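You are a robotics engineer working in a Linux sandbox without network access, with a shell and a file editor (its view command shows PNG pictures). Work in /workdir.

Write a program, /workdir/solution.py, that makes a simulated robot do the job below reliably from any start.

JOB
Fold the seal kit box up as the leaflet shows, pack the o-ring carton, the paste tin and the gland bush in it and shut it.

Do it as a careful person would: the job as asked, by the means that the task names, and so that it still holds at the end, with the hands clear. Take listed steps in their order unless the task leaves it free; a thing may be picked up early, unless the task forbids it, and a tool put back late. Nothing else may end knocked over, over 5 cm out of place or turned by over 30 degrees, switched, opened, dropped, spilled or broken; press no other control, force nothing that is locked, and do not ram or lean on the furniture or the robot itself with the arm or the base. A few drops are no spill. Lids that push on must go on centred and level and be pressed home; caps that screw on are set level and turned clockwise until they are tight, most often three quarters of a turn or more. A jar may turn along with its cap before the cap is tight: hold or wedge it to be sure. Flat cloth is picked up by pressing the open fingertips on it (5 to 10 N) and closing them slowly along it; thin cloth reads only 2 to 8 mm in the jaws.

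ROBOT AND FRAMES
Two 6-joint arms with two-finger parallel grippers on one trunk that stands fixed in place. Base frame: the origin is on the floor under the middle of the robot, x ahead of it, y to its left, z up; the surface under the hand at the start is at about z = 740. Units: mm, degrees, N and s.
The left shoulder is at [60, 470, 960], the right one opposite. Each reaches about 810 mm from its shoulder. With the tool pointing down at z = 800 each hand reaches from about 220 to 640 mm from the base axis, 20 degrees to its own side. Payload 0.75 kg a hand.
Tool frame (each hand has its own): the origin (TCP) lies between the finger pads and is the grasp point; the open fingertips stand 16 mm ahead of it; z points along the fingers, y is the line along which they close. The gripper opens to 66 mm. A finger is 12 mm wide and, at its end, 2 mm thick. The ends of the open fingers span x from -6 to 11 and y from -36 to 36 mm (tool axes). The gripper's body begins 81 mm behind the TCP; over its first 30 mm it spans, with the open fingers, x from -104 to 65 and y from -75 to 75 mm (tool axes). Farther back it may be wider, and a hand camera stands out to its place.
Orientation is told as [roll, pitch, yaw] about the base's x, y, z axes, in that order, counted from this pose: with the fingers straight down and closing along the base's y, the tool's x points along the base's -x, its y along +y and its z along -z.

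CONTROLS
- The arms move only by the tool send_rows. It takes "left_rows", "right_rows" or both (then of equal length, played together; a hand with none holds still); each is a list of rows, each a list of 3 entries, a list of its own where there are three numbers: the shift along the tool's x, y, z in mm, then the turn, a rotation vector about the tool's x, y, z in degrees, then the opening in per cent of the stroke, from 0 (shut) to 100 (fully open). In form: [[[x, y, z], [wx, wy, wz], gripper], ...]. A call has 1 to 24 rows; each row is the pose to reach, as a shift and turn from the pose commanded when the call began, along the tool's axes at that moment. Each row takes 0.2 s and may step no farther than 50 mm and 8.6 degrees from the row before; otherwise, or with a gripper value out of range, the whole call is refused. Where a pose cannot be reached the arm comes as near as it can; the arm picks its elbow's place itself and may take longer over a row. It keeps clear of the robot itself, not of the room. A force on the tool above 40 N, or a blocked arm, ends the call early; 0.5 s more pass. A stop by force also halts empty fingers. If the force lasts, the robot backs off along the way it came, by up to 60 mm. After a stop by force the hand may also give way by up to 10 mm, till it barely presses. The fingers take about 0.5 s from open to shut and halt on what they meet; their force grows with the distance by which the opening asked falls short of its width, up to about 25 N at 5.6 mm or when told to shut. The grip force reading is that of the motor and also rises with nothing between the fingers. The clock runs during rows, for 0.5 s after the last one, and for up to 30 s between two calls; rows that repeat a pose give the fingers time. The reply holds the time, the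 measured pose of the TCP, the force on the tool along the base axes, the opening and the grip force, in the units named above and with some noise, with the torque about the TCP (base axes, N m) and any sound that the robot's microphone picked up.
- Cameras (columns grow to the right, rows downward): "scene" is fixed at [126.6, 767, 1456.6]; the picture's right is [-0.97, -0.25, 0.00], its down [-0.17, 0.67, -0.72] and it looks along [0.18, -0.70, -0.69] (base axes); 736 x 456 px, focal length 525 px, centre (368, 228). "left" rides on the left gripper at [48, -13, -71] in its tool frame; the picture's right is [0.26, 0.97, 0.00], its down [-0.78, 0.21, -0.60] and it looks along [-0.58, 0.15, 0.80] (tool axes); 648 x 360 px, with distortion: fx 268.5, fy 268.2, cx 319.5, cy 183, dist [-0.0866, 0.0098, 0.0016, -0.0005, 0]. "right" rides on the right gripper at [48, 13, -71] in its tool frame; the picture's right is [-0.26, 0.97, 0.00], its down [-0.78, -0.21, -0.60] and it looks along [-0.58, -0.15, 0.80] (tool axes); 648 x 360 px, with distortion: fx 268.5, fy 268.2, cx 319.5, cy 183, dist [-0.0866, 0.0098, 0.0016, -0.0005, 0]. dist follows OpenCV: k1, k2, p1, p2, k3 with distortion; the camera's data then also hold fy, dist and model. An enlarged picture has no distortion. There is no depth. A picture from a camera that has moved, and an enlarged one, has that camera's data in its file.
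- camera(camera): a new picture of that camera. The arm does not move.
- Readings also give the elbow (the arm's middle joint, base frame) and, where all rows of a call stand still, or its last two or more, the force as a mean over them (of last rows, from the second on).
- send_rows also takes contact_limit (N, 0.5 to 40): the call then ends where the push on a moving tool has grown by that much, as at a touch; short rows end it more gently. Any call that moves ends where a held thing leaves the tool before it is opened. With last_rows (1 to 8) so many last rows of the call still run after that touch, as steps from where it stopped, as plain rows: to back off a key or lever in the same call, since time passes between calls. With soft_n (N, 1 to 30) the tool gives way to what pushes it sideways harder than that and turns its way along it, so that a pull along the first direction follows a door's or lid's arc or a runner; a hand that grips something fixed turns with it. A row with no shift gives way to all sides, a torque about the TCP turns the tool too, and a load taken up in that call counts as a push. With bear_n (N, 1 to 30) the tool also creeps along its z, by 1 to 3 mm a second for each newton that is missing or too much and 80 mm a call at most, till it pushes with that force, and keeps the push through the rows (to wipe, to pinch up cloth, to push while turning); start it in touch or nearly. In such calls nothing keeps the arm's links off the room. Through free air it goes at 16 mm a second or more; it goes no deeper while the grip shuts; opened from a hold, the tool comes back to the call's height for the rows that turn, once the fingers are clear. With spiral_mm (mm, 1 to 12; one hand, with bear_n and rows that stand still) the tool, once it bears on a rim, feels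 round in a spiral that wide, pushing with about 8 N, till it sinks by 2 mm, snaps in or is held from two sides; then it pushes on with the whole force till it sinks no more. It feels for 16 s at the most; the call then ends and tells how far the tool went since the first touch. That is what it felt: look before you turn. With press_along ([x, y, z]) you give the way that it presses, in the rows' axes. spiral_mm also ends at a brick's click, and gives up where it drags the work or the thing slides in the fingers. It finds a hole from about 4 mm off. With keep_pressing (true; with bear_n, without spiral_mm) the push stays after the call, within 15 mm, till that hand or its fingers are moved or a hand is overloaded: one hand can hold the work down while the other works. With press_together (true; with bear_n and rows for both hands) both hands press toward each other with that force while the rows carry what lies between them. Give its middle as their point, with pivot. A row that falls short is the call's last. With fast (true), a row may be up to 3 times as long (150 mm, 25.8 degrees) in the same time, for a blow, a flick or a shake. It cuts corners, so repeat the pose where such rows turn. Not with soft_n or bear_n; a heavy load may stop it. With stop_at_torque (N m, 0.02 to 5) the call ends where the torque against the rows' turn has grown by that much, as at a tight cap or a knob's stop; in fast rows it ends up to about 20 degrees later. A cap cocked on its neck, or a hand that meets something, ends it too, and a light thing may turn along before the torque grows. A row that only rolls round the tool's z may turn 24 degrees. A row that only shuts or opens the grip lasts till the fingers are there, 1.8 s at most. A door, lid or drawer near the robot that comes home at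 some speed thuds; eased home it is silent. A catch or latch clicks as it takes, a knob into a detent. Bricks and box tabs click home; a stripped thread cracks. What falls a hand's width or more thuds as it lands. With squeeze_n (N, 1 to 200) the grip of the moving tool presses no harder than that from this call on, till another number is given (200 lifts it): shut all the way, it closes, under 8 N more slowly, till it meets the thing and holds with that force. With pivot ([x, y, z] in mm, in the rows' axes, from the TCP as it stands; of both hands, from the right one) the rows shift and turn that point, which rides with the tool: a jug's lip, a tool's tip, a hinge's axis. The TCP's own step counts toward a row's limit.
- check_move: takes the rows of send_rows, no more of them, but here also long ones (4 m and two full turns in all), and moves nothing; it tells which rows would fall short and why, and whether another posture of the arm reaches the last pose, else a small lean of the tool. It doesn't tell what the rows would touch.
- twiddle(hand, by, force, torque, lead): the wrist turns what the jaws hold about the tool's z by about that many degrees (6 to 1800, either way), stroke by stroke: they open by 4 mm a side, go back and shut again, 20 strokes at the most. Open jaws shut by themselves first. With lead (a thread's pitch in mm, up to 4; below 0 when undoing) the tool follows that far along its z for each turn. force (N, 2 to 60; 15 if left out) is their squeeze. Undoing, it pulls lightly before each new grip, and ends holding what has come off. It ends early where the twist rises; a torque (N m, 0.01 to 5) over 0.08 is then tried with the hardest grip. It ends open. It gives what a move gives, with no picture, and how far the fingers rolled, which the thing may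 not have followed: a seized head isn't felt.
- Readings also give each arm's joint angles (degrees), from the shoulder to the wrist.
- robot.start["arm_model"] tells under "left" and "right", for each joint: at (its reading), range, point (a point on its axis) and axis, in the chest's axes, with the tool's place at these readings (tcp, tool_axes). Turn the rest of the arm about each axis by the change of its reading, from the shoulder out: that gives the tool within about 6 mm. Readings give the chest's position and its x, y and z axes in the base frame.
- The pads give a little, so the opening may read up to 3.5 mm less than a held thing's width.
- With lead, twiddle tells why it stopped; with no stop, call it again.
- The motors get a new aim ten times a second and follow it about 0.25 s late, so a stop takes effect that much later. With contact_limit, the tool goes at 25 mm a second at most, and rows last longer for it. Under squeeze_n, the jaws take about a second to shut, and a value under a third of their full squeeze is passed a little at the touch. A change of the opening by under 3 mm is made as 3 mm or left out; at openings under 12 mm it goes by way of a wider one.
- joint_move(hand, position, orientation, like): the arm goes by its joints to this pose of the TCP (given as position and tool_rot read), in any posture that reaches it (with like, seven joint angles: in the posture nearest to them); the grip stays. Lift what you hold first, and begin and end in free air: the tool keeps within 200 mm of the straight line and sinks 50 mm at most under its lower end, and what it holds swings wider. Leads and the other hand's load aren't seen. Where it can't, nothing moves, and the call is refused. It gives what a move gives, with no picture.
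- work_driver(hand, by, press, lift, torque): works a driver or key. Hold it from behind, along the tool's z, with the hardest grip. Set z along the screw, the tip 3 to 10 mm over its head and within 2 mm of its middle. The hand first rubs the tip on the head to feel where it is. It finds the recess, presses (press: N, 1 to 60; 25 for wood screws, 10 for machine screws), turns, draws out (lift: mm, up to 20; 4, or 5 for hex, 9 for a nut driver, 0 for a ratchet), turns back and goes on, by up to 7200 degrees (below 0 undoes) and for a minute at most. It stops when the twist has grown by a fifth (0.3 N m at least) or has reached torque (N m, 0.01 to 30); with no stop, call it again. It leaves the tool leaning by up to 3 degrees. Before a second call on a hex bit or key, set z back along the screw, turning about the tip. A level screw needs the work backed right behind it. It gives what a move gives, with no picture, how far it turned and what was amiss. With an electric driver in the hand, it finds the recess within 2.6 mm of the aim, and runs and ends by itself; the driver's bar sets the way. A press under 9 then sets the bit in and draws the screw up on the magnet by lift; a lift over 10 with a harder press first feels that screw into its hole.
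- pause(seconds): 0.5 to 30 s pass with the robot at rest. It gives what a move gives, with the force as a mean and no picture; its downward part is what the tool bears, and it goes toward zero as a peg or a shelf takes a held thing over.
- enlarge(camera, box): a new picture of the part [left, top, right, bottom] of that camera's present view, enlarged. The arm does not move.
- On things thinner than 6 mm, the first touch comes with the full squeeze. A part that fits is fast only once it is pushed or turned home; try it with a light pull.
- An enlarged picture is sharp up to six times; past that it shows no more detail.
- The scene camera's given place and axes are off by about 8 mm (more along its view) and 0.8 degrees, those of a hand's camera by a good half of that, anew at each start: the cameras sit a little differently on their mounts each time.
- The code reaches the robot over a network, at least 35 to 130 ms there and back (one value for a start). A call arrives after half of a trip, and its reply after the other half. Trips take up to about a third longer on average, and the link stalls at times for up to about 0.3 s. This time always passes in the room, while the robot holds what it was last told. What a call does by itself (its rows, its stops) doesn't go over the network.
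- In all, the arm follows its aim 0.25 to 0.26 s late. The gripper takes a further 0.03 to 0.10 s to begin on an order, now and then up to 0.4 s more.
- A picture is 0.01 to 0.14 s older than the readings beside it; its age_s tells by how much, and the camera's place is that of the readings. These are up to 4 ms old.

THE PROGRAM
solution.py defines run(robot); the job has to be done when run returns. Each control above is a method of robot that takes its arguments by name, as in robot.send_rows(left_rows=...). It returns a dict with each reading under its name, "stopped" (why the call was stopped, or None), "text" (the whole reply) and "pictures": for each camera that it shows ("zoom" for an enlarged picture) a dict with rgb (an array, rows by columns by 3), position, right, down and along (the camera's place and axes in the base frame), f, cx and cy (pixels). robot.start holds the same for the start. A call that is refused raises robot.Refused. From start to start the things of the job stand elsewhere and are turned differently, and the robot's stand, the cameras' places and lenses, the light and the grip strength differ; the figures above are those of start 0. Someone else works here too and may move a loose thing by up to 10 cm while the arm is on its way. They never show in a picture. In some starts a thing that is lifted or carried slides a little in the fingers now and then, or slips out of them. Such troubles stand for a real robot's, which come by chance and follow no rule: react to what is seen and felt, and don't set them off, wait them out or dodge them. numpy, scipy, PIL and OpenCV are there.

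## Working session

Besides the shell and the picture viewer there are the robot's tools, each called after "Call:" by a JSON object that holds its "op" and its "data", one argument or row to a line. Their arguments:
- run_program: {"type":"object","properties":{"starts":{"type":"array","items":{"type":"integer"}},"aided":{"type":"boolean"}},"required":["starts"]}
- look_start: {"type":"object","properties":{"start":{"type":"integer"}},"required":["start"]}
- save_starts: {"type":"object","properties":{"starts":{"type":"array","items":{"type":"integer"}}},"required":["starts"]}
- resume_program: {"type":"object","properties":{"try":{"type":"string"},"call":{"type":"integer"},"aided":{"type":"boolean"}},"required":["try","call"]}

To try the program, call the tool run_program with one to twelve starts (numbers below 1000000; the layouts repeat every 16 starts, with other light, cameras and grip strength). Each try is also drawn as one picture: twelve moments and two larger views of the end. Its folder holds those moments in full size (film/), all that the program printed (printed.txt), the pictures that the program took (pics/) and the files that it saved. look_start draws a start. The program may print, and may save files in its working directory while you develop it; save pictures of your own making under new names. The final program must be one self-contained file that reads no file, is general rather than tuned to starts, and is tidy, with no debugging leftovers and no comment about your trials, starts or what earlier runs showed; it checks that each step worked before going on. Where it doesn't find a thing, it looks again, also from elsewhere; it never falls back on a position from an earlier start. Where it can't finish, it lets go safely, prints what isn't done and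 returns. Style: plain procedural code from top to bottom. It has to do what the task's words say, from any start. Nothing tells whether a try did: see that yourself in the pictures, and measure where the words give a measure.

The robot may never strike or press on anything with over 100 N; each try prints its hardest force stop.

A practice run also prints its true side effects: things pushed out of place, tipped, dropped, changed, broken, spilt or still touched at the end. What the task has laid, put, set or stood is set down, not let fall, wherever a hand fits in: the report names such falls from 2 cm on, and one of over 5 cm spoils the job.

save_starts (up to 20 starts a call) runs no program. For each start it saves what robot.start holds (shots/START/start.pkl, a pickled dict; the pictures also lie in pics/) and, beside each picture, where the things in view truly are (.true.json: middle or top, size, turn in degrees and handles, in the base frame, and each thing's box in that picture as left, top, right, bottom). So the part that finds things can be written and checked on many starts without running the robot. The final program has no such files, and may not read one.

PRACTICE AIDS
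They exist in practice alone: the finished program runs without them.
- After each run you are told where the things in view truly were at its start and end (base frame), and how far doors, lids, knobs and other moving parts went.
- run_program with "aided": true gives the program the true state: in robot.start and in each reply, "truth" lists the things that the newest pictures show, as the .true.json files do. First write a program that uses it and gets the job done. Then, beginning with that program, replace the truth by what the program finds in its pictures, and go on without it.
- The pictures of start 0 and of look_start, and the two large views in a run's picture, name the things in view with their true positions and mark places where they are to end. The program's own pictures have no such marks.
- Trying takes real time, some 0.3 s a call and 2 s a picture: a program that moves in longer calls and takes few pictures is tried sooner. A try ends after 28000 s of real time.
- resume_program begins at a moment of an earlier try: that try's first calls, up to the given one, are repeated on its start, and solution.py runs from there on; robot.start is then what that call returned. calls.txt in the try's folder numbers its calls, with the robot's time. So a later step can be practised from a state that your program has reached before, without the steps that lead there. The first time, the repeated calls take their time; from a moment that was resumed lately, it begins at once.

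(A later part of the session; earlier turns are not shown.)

View /workdir/tmp/a.png

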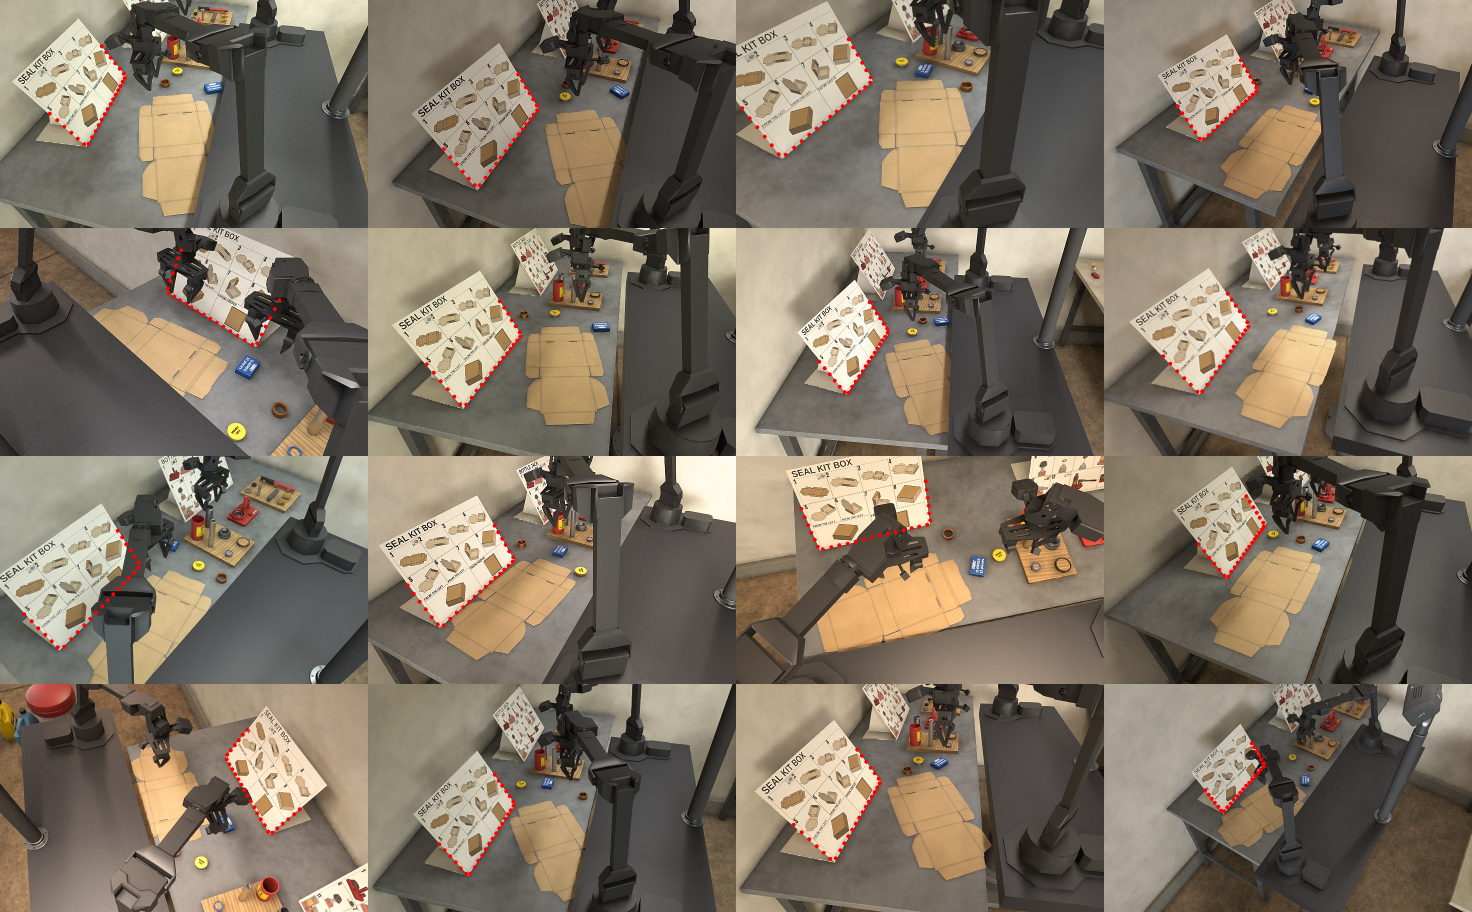

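```bash
cd /workdir; ls dev tmp | head -150; wc -l dev/*.py; cat dev/mk.py
```

```text
dev:
a_base.py
b_room.py
c_box.py
d_see.py
e1.py
e2.py
e3.py
e_hold.py
f_fold.py
fake.py
g_ears.py
h_front.py
i_lid.py
j_pack.py
k_job.py
kin.py
lib0.py
mk.py
plot.py
vis.py
x1.py
x10.py
x11.py
x12.py
x13.py
x14.py
x15.py
x16.py
x17.py
x18.py
x19.py
x2.py
x20.py
x21.py
x22.py
x23.py
x24.py
x25.py
x26.py
x27.py
x28.py
x29.py
x3.py
x30.py
x31.py
x32.py
x33.py
x34.py
x35.py
x36.py
x37.py
x4.py
x5.py
x6.py
x7.py
x8.py
x9.py
z_dev.py

tmp:
a.png
b.png
cal.pkl
cal1.py
cal12.pkl
cal2.pkl
cal2.py
cal3.py
cal4.py
cal5.py
cal6.pkl
cal7.pkl
cal_12_left.png
cal_12_right.png
cal_8_left.png
cal_8_right.png
dev_backup_1
fm.py
fr.py
gr.py
lay.py
leaf.json
leaf0.png
leaf1.png
lg.py
log.pkl
lv.pkl
marks.pkl
o1.txt
o2.txt
o3.txt
p.sh
rect.png
rect.py
rect2.py
reg.py
s5.py
scenes0.png
scenes1.png
scenes2.png
scenes3.png
sim.py
st.py
sv.py
sv2.py
sv3.py
t.py
t2.py
top.py
top2.py
v1.png
v12.png
v6.png
v7.png
v9.png
w1.py
w2.py
w3.py
w4.py
w5.py
   286 dev/a_base.py
   134 dev/b_room.py
    94 dev/c_box.py
   353 dev/d_see.py
    12 dev/e1.py
    28 dev/e2.py
    14 dev/e3.py
    57 dev/e_hold.py
   266 dev/f_fold.py
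    39 dev/fake.py
    58 dev/g_ears.py
   131 dev/h_front.py
   120 dev/i_lid.py
   106 dev/j_pack.py
    63 dev/k_job.py
    58 dev/kin.py
    57 dev/lib0.py
     8 dev/mk.py
    13 dev/plot.py
    81 dev/vis.py
    27 dev/x1.py
    23 dev/x10.py
    33 dev/x11.py
    29 dev/x12.py
    33 dev/x13.py
    10 dev/x14.py
    26 dev/x15.py
    28 dev/x16.py
    38 dev/x17.py
     7 dev/x18.py
    22 dev/x19.py
    25 dev/x2.py
    13 dev/x20.py
     6 dev/x21.py
     9 dev/x22.py
    11 dev/x23.py
     9 dev/x24.py
    17 dev/x25.py
     6 dev/x26.py
    13 dev/x27.py
     6 dev/x28.py
    24 dev/x29.py
    26 dev/x3.py
    13 dev/x30.py
     5 dev/x31.py
     4 dev/x32.py
     9 dev/x33.py
     5 dev/x34.py
     7 dev/x35.py
     5 dev/x36.py
    12 dev/x37.py
    13 dev/x4.py
     6 dev/x5.py
    27 dev/x6.py
    29 dev/x7.py
    20 dev/x8.py
    19 dev/x9.py
   108 dev/z_dev.py
  2701 total
"""mk.py exp.py [run_dir mark]: builds solution.py from the parts, with an optional saved state."""
import sys, glob, pickle, base64
src = "".join(open(f).read() for f in sorted(glob.glob("/workdir/dev/[a-y]_*.py"))) + open("/workdir/dev/z_dev.py").read()
if len(sys.argv) > 2:
    m = pickle.load(open(glob.glob(f"/workdir/runs/{sys.argv[2]}*/marks.pkl")[0], "rb"))[sys.argv[3]]
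    src += f"STATE = {base64.b64encode(pickle.dumps(m))!r}\n"; print("resume call", m[0])
open("/workdir/solution.py", "w").write(src + open(sys.argv[1]).read())
compile(open("/workdir/solution.py").read(), "solution.py", "exec")
```

```bash
cd /workdir; cat dev/a_base.py dev/b_room.py
```

```text
import re

import numpy as np
import cv2
from scipy.ndimage import map_coordinates
from scipy.spatial.transform import Rotation

HANDS = ("left", "right")
SIDE = {"left": -1.0, "right": 1.0}
OTHER = {"left": "right", "right": "left"}
TABLE = 740.0
UP = np.array([0, 0, 1.0])
R0 = np.diag([-1.0, 1.0, -1.0])
S = {}          # all that the program knows at the moment


class Failed(Exception):
    """A step could not be done."""


# ---------------------------------------------------------------- geometry

def unit(v):
    v = np.asarray(v, float)
    return v / np.linalg.norm(v)


def sin(a):
    return np.sin(np.radians(a))


def cos(a):
    return np.cos(np.radians(a))


def rx(a):
    return np.array([[1, 0, 0], [0, cos(a), -sin(a)], [0, sin(a), cos(a)]])


def ry(a):
    return np.array([[cos(a), 0, sin(a)], [0, 1, 0], [-sin(a), 0, cos(a)]])


def rz(a):
    return np.array([[cos(a), -sin(a), 0], [sin(a), cos(a), 0], [0, 0, 1]])


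def rv(v):
    """Rotation matrix of a rotation vector in degrees."""
    return cv2.Rodrigues(np.radians(np.asarray(v, float)))[0]


def vr(R):
    return Rotation.from_matrix(R).as_rotvec(degrees=True)


def pose(p, R=np.eye(3)):
    T = np.eye(4)
    T[:3, :3], T[:3, 3] = R, p
    return T


def inv(T):
    return pose(-T[:3, :3].T @ T[:3, 3], T[:3, :3].T)


def tf(T, P):
    return np.asarray(P, float) @ T[:3, :3].T + T[:3, 3]


def delta(x):
    return pose(x[:3], rv(x[3:6]))


def yaw_of(T):
    return np.degrees(np.arctan2(T[1, 0], T[0, 0]))


def blend(A, B, s):
    return pose(A[:3, 3] * (1 - s) + B[:3, 3] * s, A[:3, :3] @ rv(vr(A[:3, :3].T @ B[:3, :3]) * s))


def apart(A, B):
    """Distance and angle between two poses."""
    c = (np.trace(A[:3, :3].T @ B[:3, :3]) - 1) / 2
    return np.linalg.norm(A[:3, 3] - B[:3, 3]), np.degrees(np.arccos(np.clip(c, -1, 1)))


def lean(bearing, tilt, roll=0.0):
    """Tool whose wrist leans toward the bearing; at roll 0 the hand camera is on the under side."""
    return rz(bearing) @ ry(tilt) @ rz(180 + roll) @ R0


# ---------------------------------------------------------------- the arms

TOOL = np.array([[0, 0, 1.0], [0, 1, 0], [-1, 0, 0]])
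UPPER, FORE, HAND = np.hypot(60, 300), 300.0, 199.8
LIMITS = np.array([[-175, 175], [-104, 70], [2, 178], [-175, 175], [-105, 126], [-175, 175.0]])
FRICTION = np.array([0.24, 0.62, 0.5, 0.2, 0.15, 0.25])     # degrees by which a joint trails its aim
SOFTNESS = np.array([0.78, 0.24, 0.255, 1.11, 0.715, 1.1])      # degrees by which it gives to 1 N m
NONE = np.zeros(3)


def chain(h, q):
    """Tool pose, and a point and the axis of every joint."""
    s = SIDE[h]
    shoulder = np.array([60, -470 * s, 960.0])
    R1 = rz(s * q[0])
    elbow = shoulder + R1 @ ry(q[1]) @ [60, 0, 300]
    R3 = R1 @ ry(q[1] + q[2] - 90)
    wrist = elbow + R3[:, 0] * FORE
    R4 = R3 @ rx(s * q[3])
    R6 = R4 @ ry(q[4]) @ rx(s * q[5])
    points = np.array([shoulder, shoulder, elbow, wrist, wrist, wrist])
    axes = np.array([[0, 0, s], R1[:, 1], R1[:, 1], s * R3[:, 0], R4[:, 1], s * R6[:, 0]])
    base = S[h]["base"]
    return base @ pose(wrist + R6[:, 0] * HAND, R6 @ TOOL), tf(base, points), axes @ base[:3, :3].T


def fk(h, q):
    return chain(h, q)[0]


def ik(h, T, near=None):
    """Joint angles for a tool pose, with the wrist nearest to a given posture; None if out of reach."""
    s, T = SIDE[h], inv(S[h]["base"]) @ T
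    d = T[:3, 3] - T[:3, 2] * HAND - [60, -470 * s, 960]
    L = np.linalg.norm(d)
    if not 100 < L < UPPER + FORE - 0.05:
        return None
    q0 = s * np.degrees(np.arctan2(d[1], d[0]))
    up = np.degrees(np.arctan2(np.hypot(d[0], d[1]), d[2]) - np.arccos((UPPER**2 + L * L - FORE**2) / (2 * UPPER * L)))
    q1 = up - np.degrees(np.arctan2(60, 300))
    q2 = up + 180 - np.degrees(np.arccos((UPPER**2 + FORE**2 - L * L) / (2 * UPPER * FORE))) - q1
    M = (rz(s * q0) @ ry(q1 + q2 - 90)).T @ T[:3, :3] @ TOOL.T
    a, b, c = np.degrees([np.arctan2(M[1, 0], -M[2, 0]), np.arccos(np.clip(M[0, 0], -1, 1)), np.arctan2(M[0, 1], M[0, 2])])
    both = (np.array([[q0, q1, q2, s * a, b, s * c], [q0, q1, q2, s * a + 180, -b, s * c + 180]]) + 180) % 360 - 180
    if near is None:
        return both[0]
    return both[np.abs(both - near)[:, 3:5].sum(1).argmin()]


def sag(h, q):
    """Degrees by which each joint gives under the arm's own weight."""
    T, points, axes = chain(h, q)
    torque = np.zeros(6)
    for last, at, kg in ((1, points[1] + 0.65 * (points[2] - points[1]), 0.8),
                         (2, points[2] + 0.55 * (points[3] - points[2]), 0.75),
                         (5, tf(T, [-8, 0, -125]), 0.75)):
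        r = at - points[:last + 1]
        torque[:last + 1] += 0.0062 * kg * (r[:, 0] * axes[:last + 1, 1] - r[:, 1] * axes[:last + 1, 0])
    return torque * SOFTNESS


def strain(h, q, push):
    """Degrees by which each joint has to be sent past its place for the fingertips to push with a force (and torque)."""
    T, points, axes = chain(h, q)
    torque = np.cross(tf(T, [4, 0, 16]) - points, push[:3]) / 1000 + (push[3:] if len(push) > 3 else 0)
    return (torque * axes).sum(1) * SOFTNESS


def read_pose(h, reply):
    return pose(reply[h + "_position"], Rotation.from_euler("xyz", reply[h + "_tool_rot"], degrees=True).as_matrix() @ R0)


def take_readings(reply):
    for h in HANDS:
        rough = np.delete(np.array(reply[h + "_joint angles"], float), 2)
        q = ik(h, S[h]["base"] @ read_pose(h, reply), rough)
        S[h]["q"] = rough if q is None else q
        S[h]["width"] = reply[h + "_width"]
        S[h]["force"] = np.array(reply[h + "_contact_force"], float)
    S["clicks"] = S.get("clicks", 0) + sum(line.count("click") for line in reply["text"].split("\n") if line.startswith("heard"))


def here(h):
    """Where the tool truly is."""
    return fk(h, S[h]["q"] + S[h]["offset"])


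def aimed(h):
    """Where the tool was last sent."""
    return fk(h, S[h]["aim"])


def begin(robot):
    S.update(robot=robot, box=pose([360, 130, TABLE]), angles=dict.fromkeys(PANELS, 0.0), items={}, fixtures=UNSEEN_FIXTURES, spare=0)
    for h in HANDS:
        seat = inv(read_pose(h, robot.start)) @ given_pose(robot.start["pictures"][h])
        S[h] = {"offset": np.zeros(6), "mount": np.zeros(6), "base": np.eye(4), "seat": seat}
    take_readings(robot.start)
    for h in HANDS:
        rebase(h)
        S[h]["grip"] = min(100.0, S[h]["width"] / 0.66)


def rebase(h):
    """Work out the pose that the motors were told from the pose where the free arm has come to rest."""
    arm = S[h]
    arm.update(told=fk(h, arm["q"] - sag(h, arm["q"])), aim=arm["q"] + arm["offset"], drag=np.zeros(6), past=np.zeros(6),
               push=NONE, trim=NONE, unsure=False)


def follow(targets, resume, **options):
    """Send the motors through poses and openings. A stop makes the robot forget what it was told."""
    steps = {h: [(S[h]["told"], None)] for h in targets}
    for i in range(max(map(len, targets.values()))):
        now = {h: t[min(i, len(t) - 1)] for h, t in targets.items()}
        parts = int((np.array([apart(steps[h][-1][0], now[h][0]) for h in now]) / [45, 8.4]).max()) + 1
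        for h, (T, grip) in now.items():
            steps[h] += [(blend(steps[h][-1][0], T, (k + 1) / parts), grip) for k in range(parts)]
    for first in range(0, len(steps[h]) - 1, 24):
        rows = {}
        for h in steps:
            start = inv(steps[h][first][0])
            moves = [(start @ T, grip) for T, grip in steps[h][first + 1:first + 25]]
            rows[h + "_rows"] = [[T[:3, 3].tolist(), vr(T[:3, :3]).tolist(), float(grip)] for T, grip in moves]
            S[h]["told"] = steps[h][first + len(moves)][0]
        reply = S["robot"].send_rows(**rows, **options)
        take_readings(reply)
        if reply["stopped"]:
            print("stopped:", reply["stopped"])
            row = re.search(r"row (\d+)", reply["stopped"])
            rest = {h: steps[h][first + int(row[1]):] if row and h in steps else [(S[h]["told"], S[h]["grip"])] for h in HANDS}
            again = resume > 0 and row and "left the tool" in reply["stopped"]
            for h in HANDS:
                arm, touching = S[h], np.any(S[h]["push"])
                if not again:
                    rebase(h)
                arm.update(told=fk(h, arm["q"] - (0.3 if touching else 1) * sag(h, arm["q"])), unsure=True)
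            return bool(again) and follow(rest, resume - 1, **options)
    return True


def play(paths, resume=3, **options):
    """Run rows, given for each hand as (true joint angles, opening, push); sag and friction are made up for."""
    targets = {h: [] for h in paths}
    for h, path in paths.items():
        arm = S[h]
        for q, grip, push in path:
            past = strain(h, q, push)
            arm["drag"] = np.clip(arm["drag"] + (q + past - arm["aim"] - arm["past"]) / (0.3 * FRICTION), -1, 1)
            arm.update(aim=q, grip=grip, push=push, past=past)
            targets[h].append((pose(arm["trim"]) @ fk(h, q + past - arm["offset"] - sag(h, q) + FRICTION * arm["drag"]), grip))
    return follow(targets, resume, **options)


def through(h, poses, grip=None, step=12.0, start=None, push=NONE):
    """Rows along straight lines through the poses."""
    grip = S[h]["grip"] if grip is None else grip
    q = S[h]["aim"] if start is None else start
    A, rows = fk(h, q), []
    for B in poses:
        far, turn = apart(A, B)
        n = int(max(1, np.ceil(far / step), np.ceil(turn / 5.5)))
        for i in range(n):
            q = ik(h, blend(A, B, (i + 1) / n), q)
            if q is None:
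                raise Failed(f"the {h} hand cannot reach where it has to go")
            rows.append((q, grip, np.asarray(push, float)))
        A = B
    return rows


def swing(h, postures, grip=None):
    """Rows along straight lines in joint space through the postures."""
    grip = S[h]["grip"] if grip is None else grip
    a, rows = S[h]["aim"], []
    for b in postures:
        Ts = [fk(h, a + (b - a) * s) for s in np.linspace(0, 1, 13)]
        most = max(max(far / 32, turn / 6.3) for far, turn in map(apart, Ts, Ts[1:]))
        n = int(max(1, np.ceil(12 * most)))
        rows += [(a + (b - a) * (i + 1) / n, grip, NONE) for i in range(n)]
        a = b
    return rows


def settle(h):
    """Make up, till the next move through free air, for what the free hand has come to rest off its aim."""
    arm, target = S[h], S[h]["aim"]
    for within in (2.0, 3.0, 3.0):
        miss = here(h)[:3, 3] - fk(h, target)[:3, 3]
        if np.linalg.norm(miss) < within:
            return
        arm.update(trim=arm["trim"] - 0.85 * miss, aim=(target + arm["q"] + arm["offset"]) / 2)
        play({h: [(target, arm["grip"], NONE)] * 3})


# ---------------------------------------------------------------- keeping clear

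def block(lo, hi, T=np.eye(4), spacing=30.0):
    """A cuboid: the inverse of its pose, its half sizes and points along its edges."""
    lo, hi = np.minimum(lo, hi).astype(float), np.maximum(lo, hi).astype(float)
    ticks = [np.linspace(a, b, int(np.ceil((b - a) / spacing)) + 1) for a, b in zip(lo, hi)]
    grid = np.stack(np.meshgrid(*ticks), -1).reshape(-1, 3)
    edge = ((grid == lo) | (grid == hi)).sum(1) >= 2
    return inv(T @ pose((lo + hi) / 2))[None], (hi - lo)[None] / 2, tf(T, grid[edge])


def join(*shapes):
    return tuple(np.concatenate(part) for part in zip(*shapes))


def moved(T, shape):
    return shape[0] @ inv(T), shape[1], tf(T, shape[2])


def distance(points, shape):
    """Least distance of the points from the shape; below zero if one lies inside."""
    d = np.abs(points @ shape[0][:, :3, :3].transpose(0, 2, 1) + shape[0][:, None, :3, 3]) - shape[1][:, None]
    deepest = np.maximum(np.maximum(d[..., 0], d[..., 1]), d[..., 2]).min()
    d = np.maximum(d, 0)
    return deepest if deepest < 0 else np.sqrt(np.einsum("ijk,ijk->ij", d, d).min())


def gap(a, b):
    return min(distance(a[2], b), distance(b[2], a))


PALM = join(block([-20, -77, -100], [28, 77, -73]), block([-33, -33, -135], [33, 33, -100]),
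            block([-107, -27, -141], [-33, 27, -103]), block([28, -25, -92], [70, 25, -70]),
            block([-42, -42, -240], [42, 42, -135], spacing=55))
FINGER = join(block([-24, 0, -73], [32, 27, -40]), block([-13, 0, -40], [22, 20, -15]),
              block([-5, 0, -15], [14, 11, 3]), block([-1, 0, 3], [10, 5, 16]))
FOREARM = block([30, -38, -38], [300, 38, 38], spacing=45)
PLATFORM = block([-300, -700, 700], [170, 700, 833], spacing=2000)
UNSEEN_FIXTURES = [(block([0, -300, 0], [300, 600, 330], pose([450, 0, TABLE], ry(20)), 2000), 25),
                   (block([330, -700, TABLE], [650, -180, 900], spacing=2000), 25),
                   (block([0, -700, 700], [900, 700, 780], spacing=2000), 25)]


def fingers(width):
    return moved(pose([0, width / 2, 0]), FINGER), moved(pose([9, -width / 2, 0], rz(180)), FINGER)


def hand_shape(width):
    return join(PALM, *fingers(width))


def arm_shape(h, q, hand):
    T, points, axes = chain(h, q)
    along = unit(points[3] - points[2])
    forearm = pose(points[2], np.column_stack([along, axes[2], np.cross(along, axes[2])]))
    return join(moved(T, hand), moved(forearm, FOREARM))


def other_arm(h):
    o = OTHER[h]
    return arm_shape(o, S[o]["aim"], hand_shape(S[o]["width"]))


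def joint_room(h, q):
    """Degrees left to the nearest end of a joint, to a straight wrist or to a straight elbow."""
    q = q - S[h]["offset"]
    return min((q - LIMITS[:, 0]).min(), (LIMITS[:, 1] - q).min(), q[4] - 10, q[2] - 18) - S["spare"]


def room(h, q, hand, things=()):
    """Millimetres by which an arm keeps clear of the robot, the furniture and other things, beyond a margin."""
    arm = arm_shape(h, q, hand)
    as_read = tf(fk(h, q - S[h]["offset"]), hand[2])
    least = min(distance(as_read, PLATFORM) - 8, distance(arm[2], PLATFORM) - 5, *(gap(arm, s) - m for s, m in S["fixtures"]))
    return min(least - S["spare"], arm[2][:len(PALM[2]), 2].min() - TABLE - 10, *(gap(arm, s) - m for s, m in things))


def postures(h, poses, width, things=()):
    """Joint angles for a run of poses; None if one is out of reach or not clear."""
    qs = [ik(h, T) for T in poses]
    if any(q is None or joint_room(h, q) < 3 for q in qs) or any(np.abs(a - b).max() > 120 for a, b in zip(qs, qs[1:])):
        return None
    hand = hand_shape(width)
    return qs if all(room(h, q, hand, things) >= 0 for q in qs) else None


def route(h, goal, hand, things):
    """Postures by which the arm gets to the goal without touching anything."""
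    start = S[h]["aim"]
    ends = [min(0.0, room(h, q, hand, things)) - 1.5 for q in (start, goal)]

    def free(a, b):
        n = int(np.abs((b - a) * [8, 8, 7, 3, 4, 2]).max() / 14) + 2
        least = min(ends[0] if a is start else 0, ends[1] if b is goal else 0)
        order = sorted(np.arange(1, n) / n, key=lambda s: (s * 4) % 1)
        return all(room(h, a + (b - a) * s, hand, things) >= least for s in order)

    def ways_out(q):
        T = fk(h, q)
        toward = unit(np.r_[[60, -470 * SIDE[h]] - T[:2, 3], 0])
        shifts = [d * v for d in (35, 70, 120, 180) for v in ([0, 0, 1.0], -T[:3, 2], [0, 0, 1] + 0.6 * toward) @ np.eye(3)]
        found = [ik(h, pose(shift) @ T) for shift in shifts]
        return [w for w in found if w is not None and joint_room(h, w) > 2 and room(h, w, hand, things) >= 0]

    if free(start, goal):
        return [goal]
    outs = [start] + [w for w in ways_out(start) if free(start, w)]
    ins = [goal] + [w for w in ways_out(goal) if free(w, goal)]
    for _, a, b in sorted(((i + j, a, b) for i, a in enumerate(outs) for j, b in enumerate(ins)), key=lambda t: t[0])[1:]:
        if free(a, b):
            return [w for w in (a, b) if w is not start and w is not goal] + [goal]
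    rng = np.random.default_rng(0)
    for _ in range(150):
        a, b = outs[rng.integers(len(outs))], ins[rng.integers(len(ins))]
        via = (a + b) / 2 + [0, -15, -15, 0, 0, 0] + rng.normal(0, [15, 15, 20, 20, 20, 30])
        if joint_room(h, via) > 2 and room(h, via, hand, things) >= 0 and free(a, via) and free(via, b):
            return [w for w in (a, via, b) if w is not start and w is not goal] + [goal]
    raise Failed(f"the {h} hand finds no free way")


def go(h, goal, grip=None, things=None):
    """Move an arm through free air to a posture."""
    grip = S[h]["grip"] if grip is None else grip
    things = surroundings(h) if things is None else things
    way = route(h, goal, hand_shape(max(S[h]["width"], grip * 0.66)), things)
    S[h]["trim"] = NONE
    if not play({h: swing(h, way, grip)}):
        raise Failed(f"the {h} hand met something on its way")
    if S[h]["unsure"]:
        arm = S[h]
        arm.update(told=fk(h, arm["q"] - sag(h, arm["q"]) + FRICTION * arm["drag"]), aim=arm["q"] + arm["offset"], unsure=False)
        play({h: swing(h, [goal])})
```

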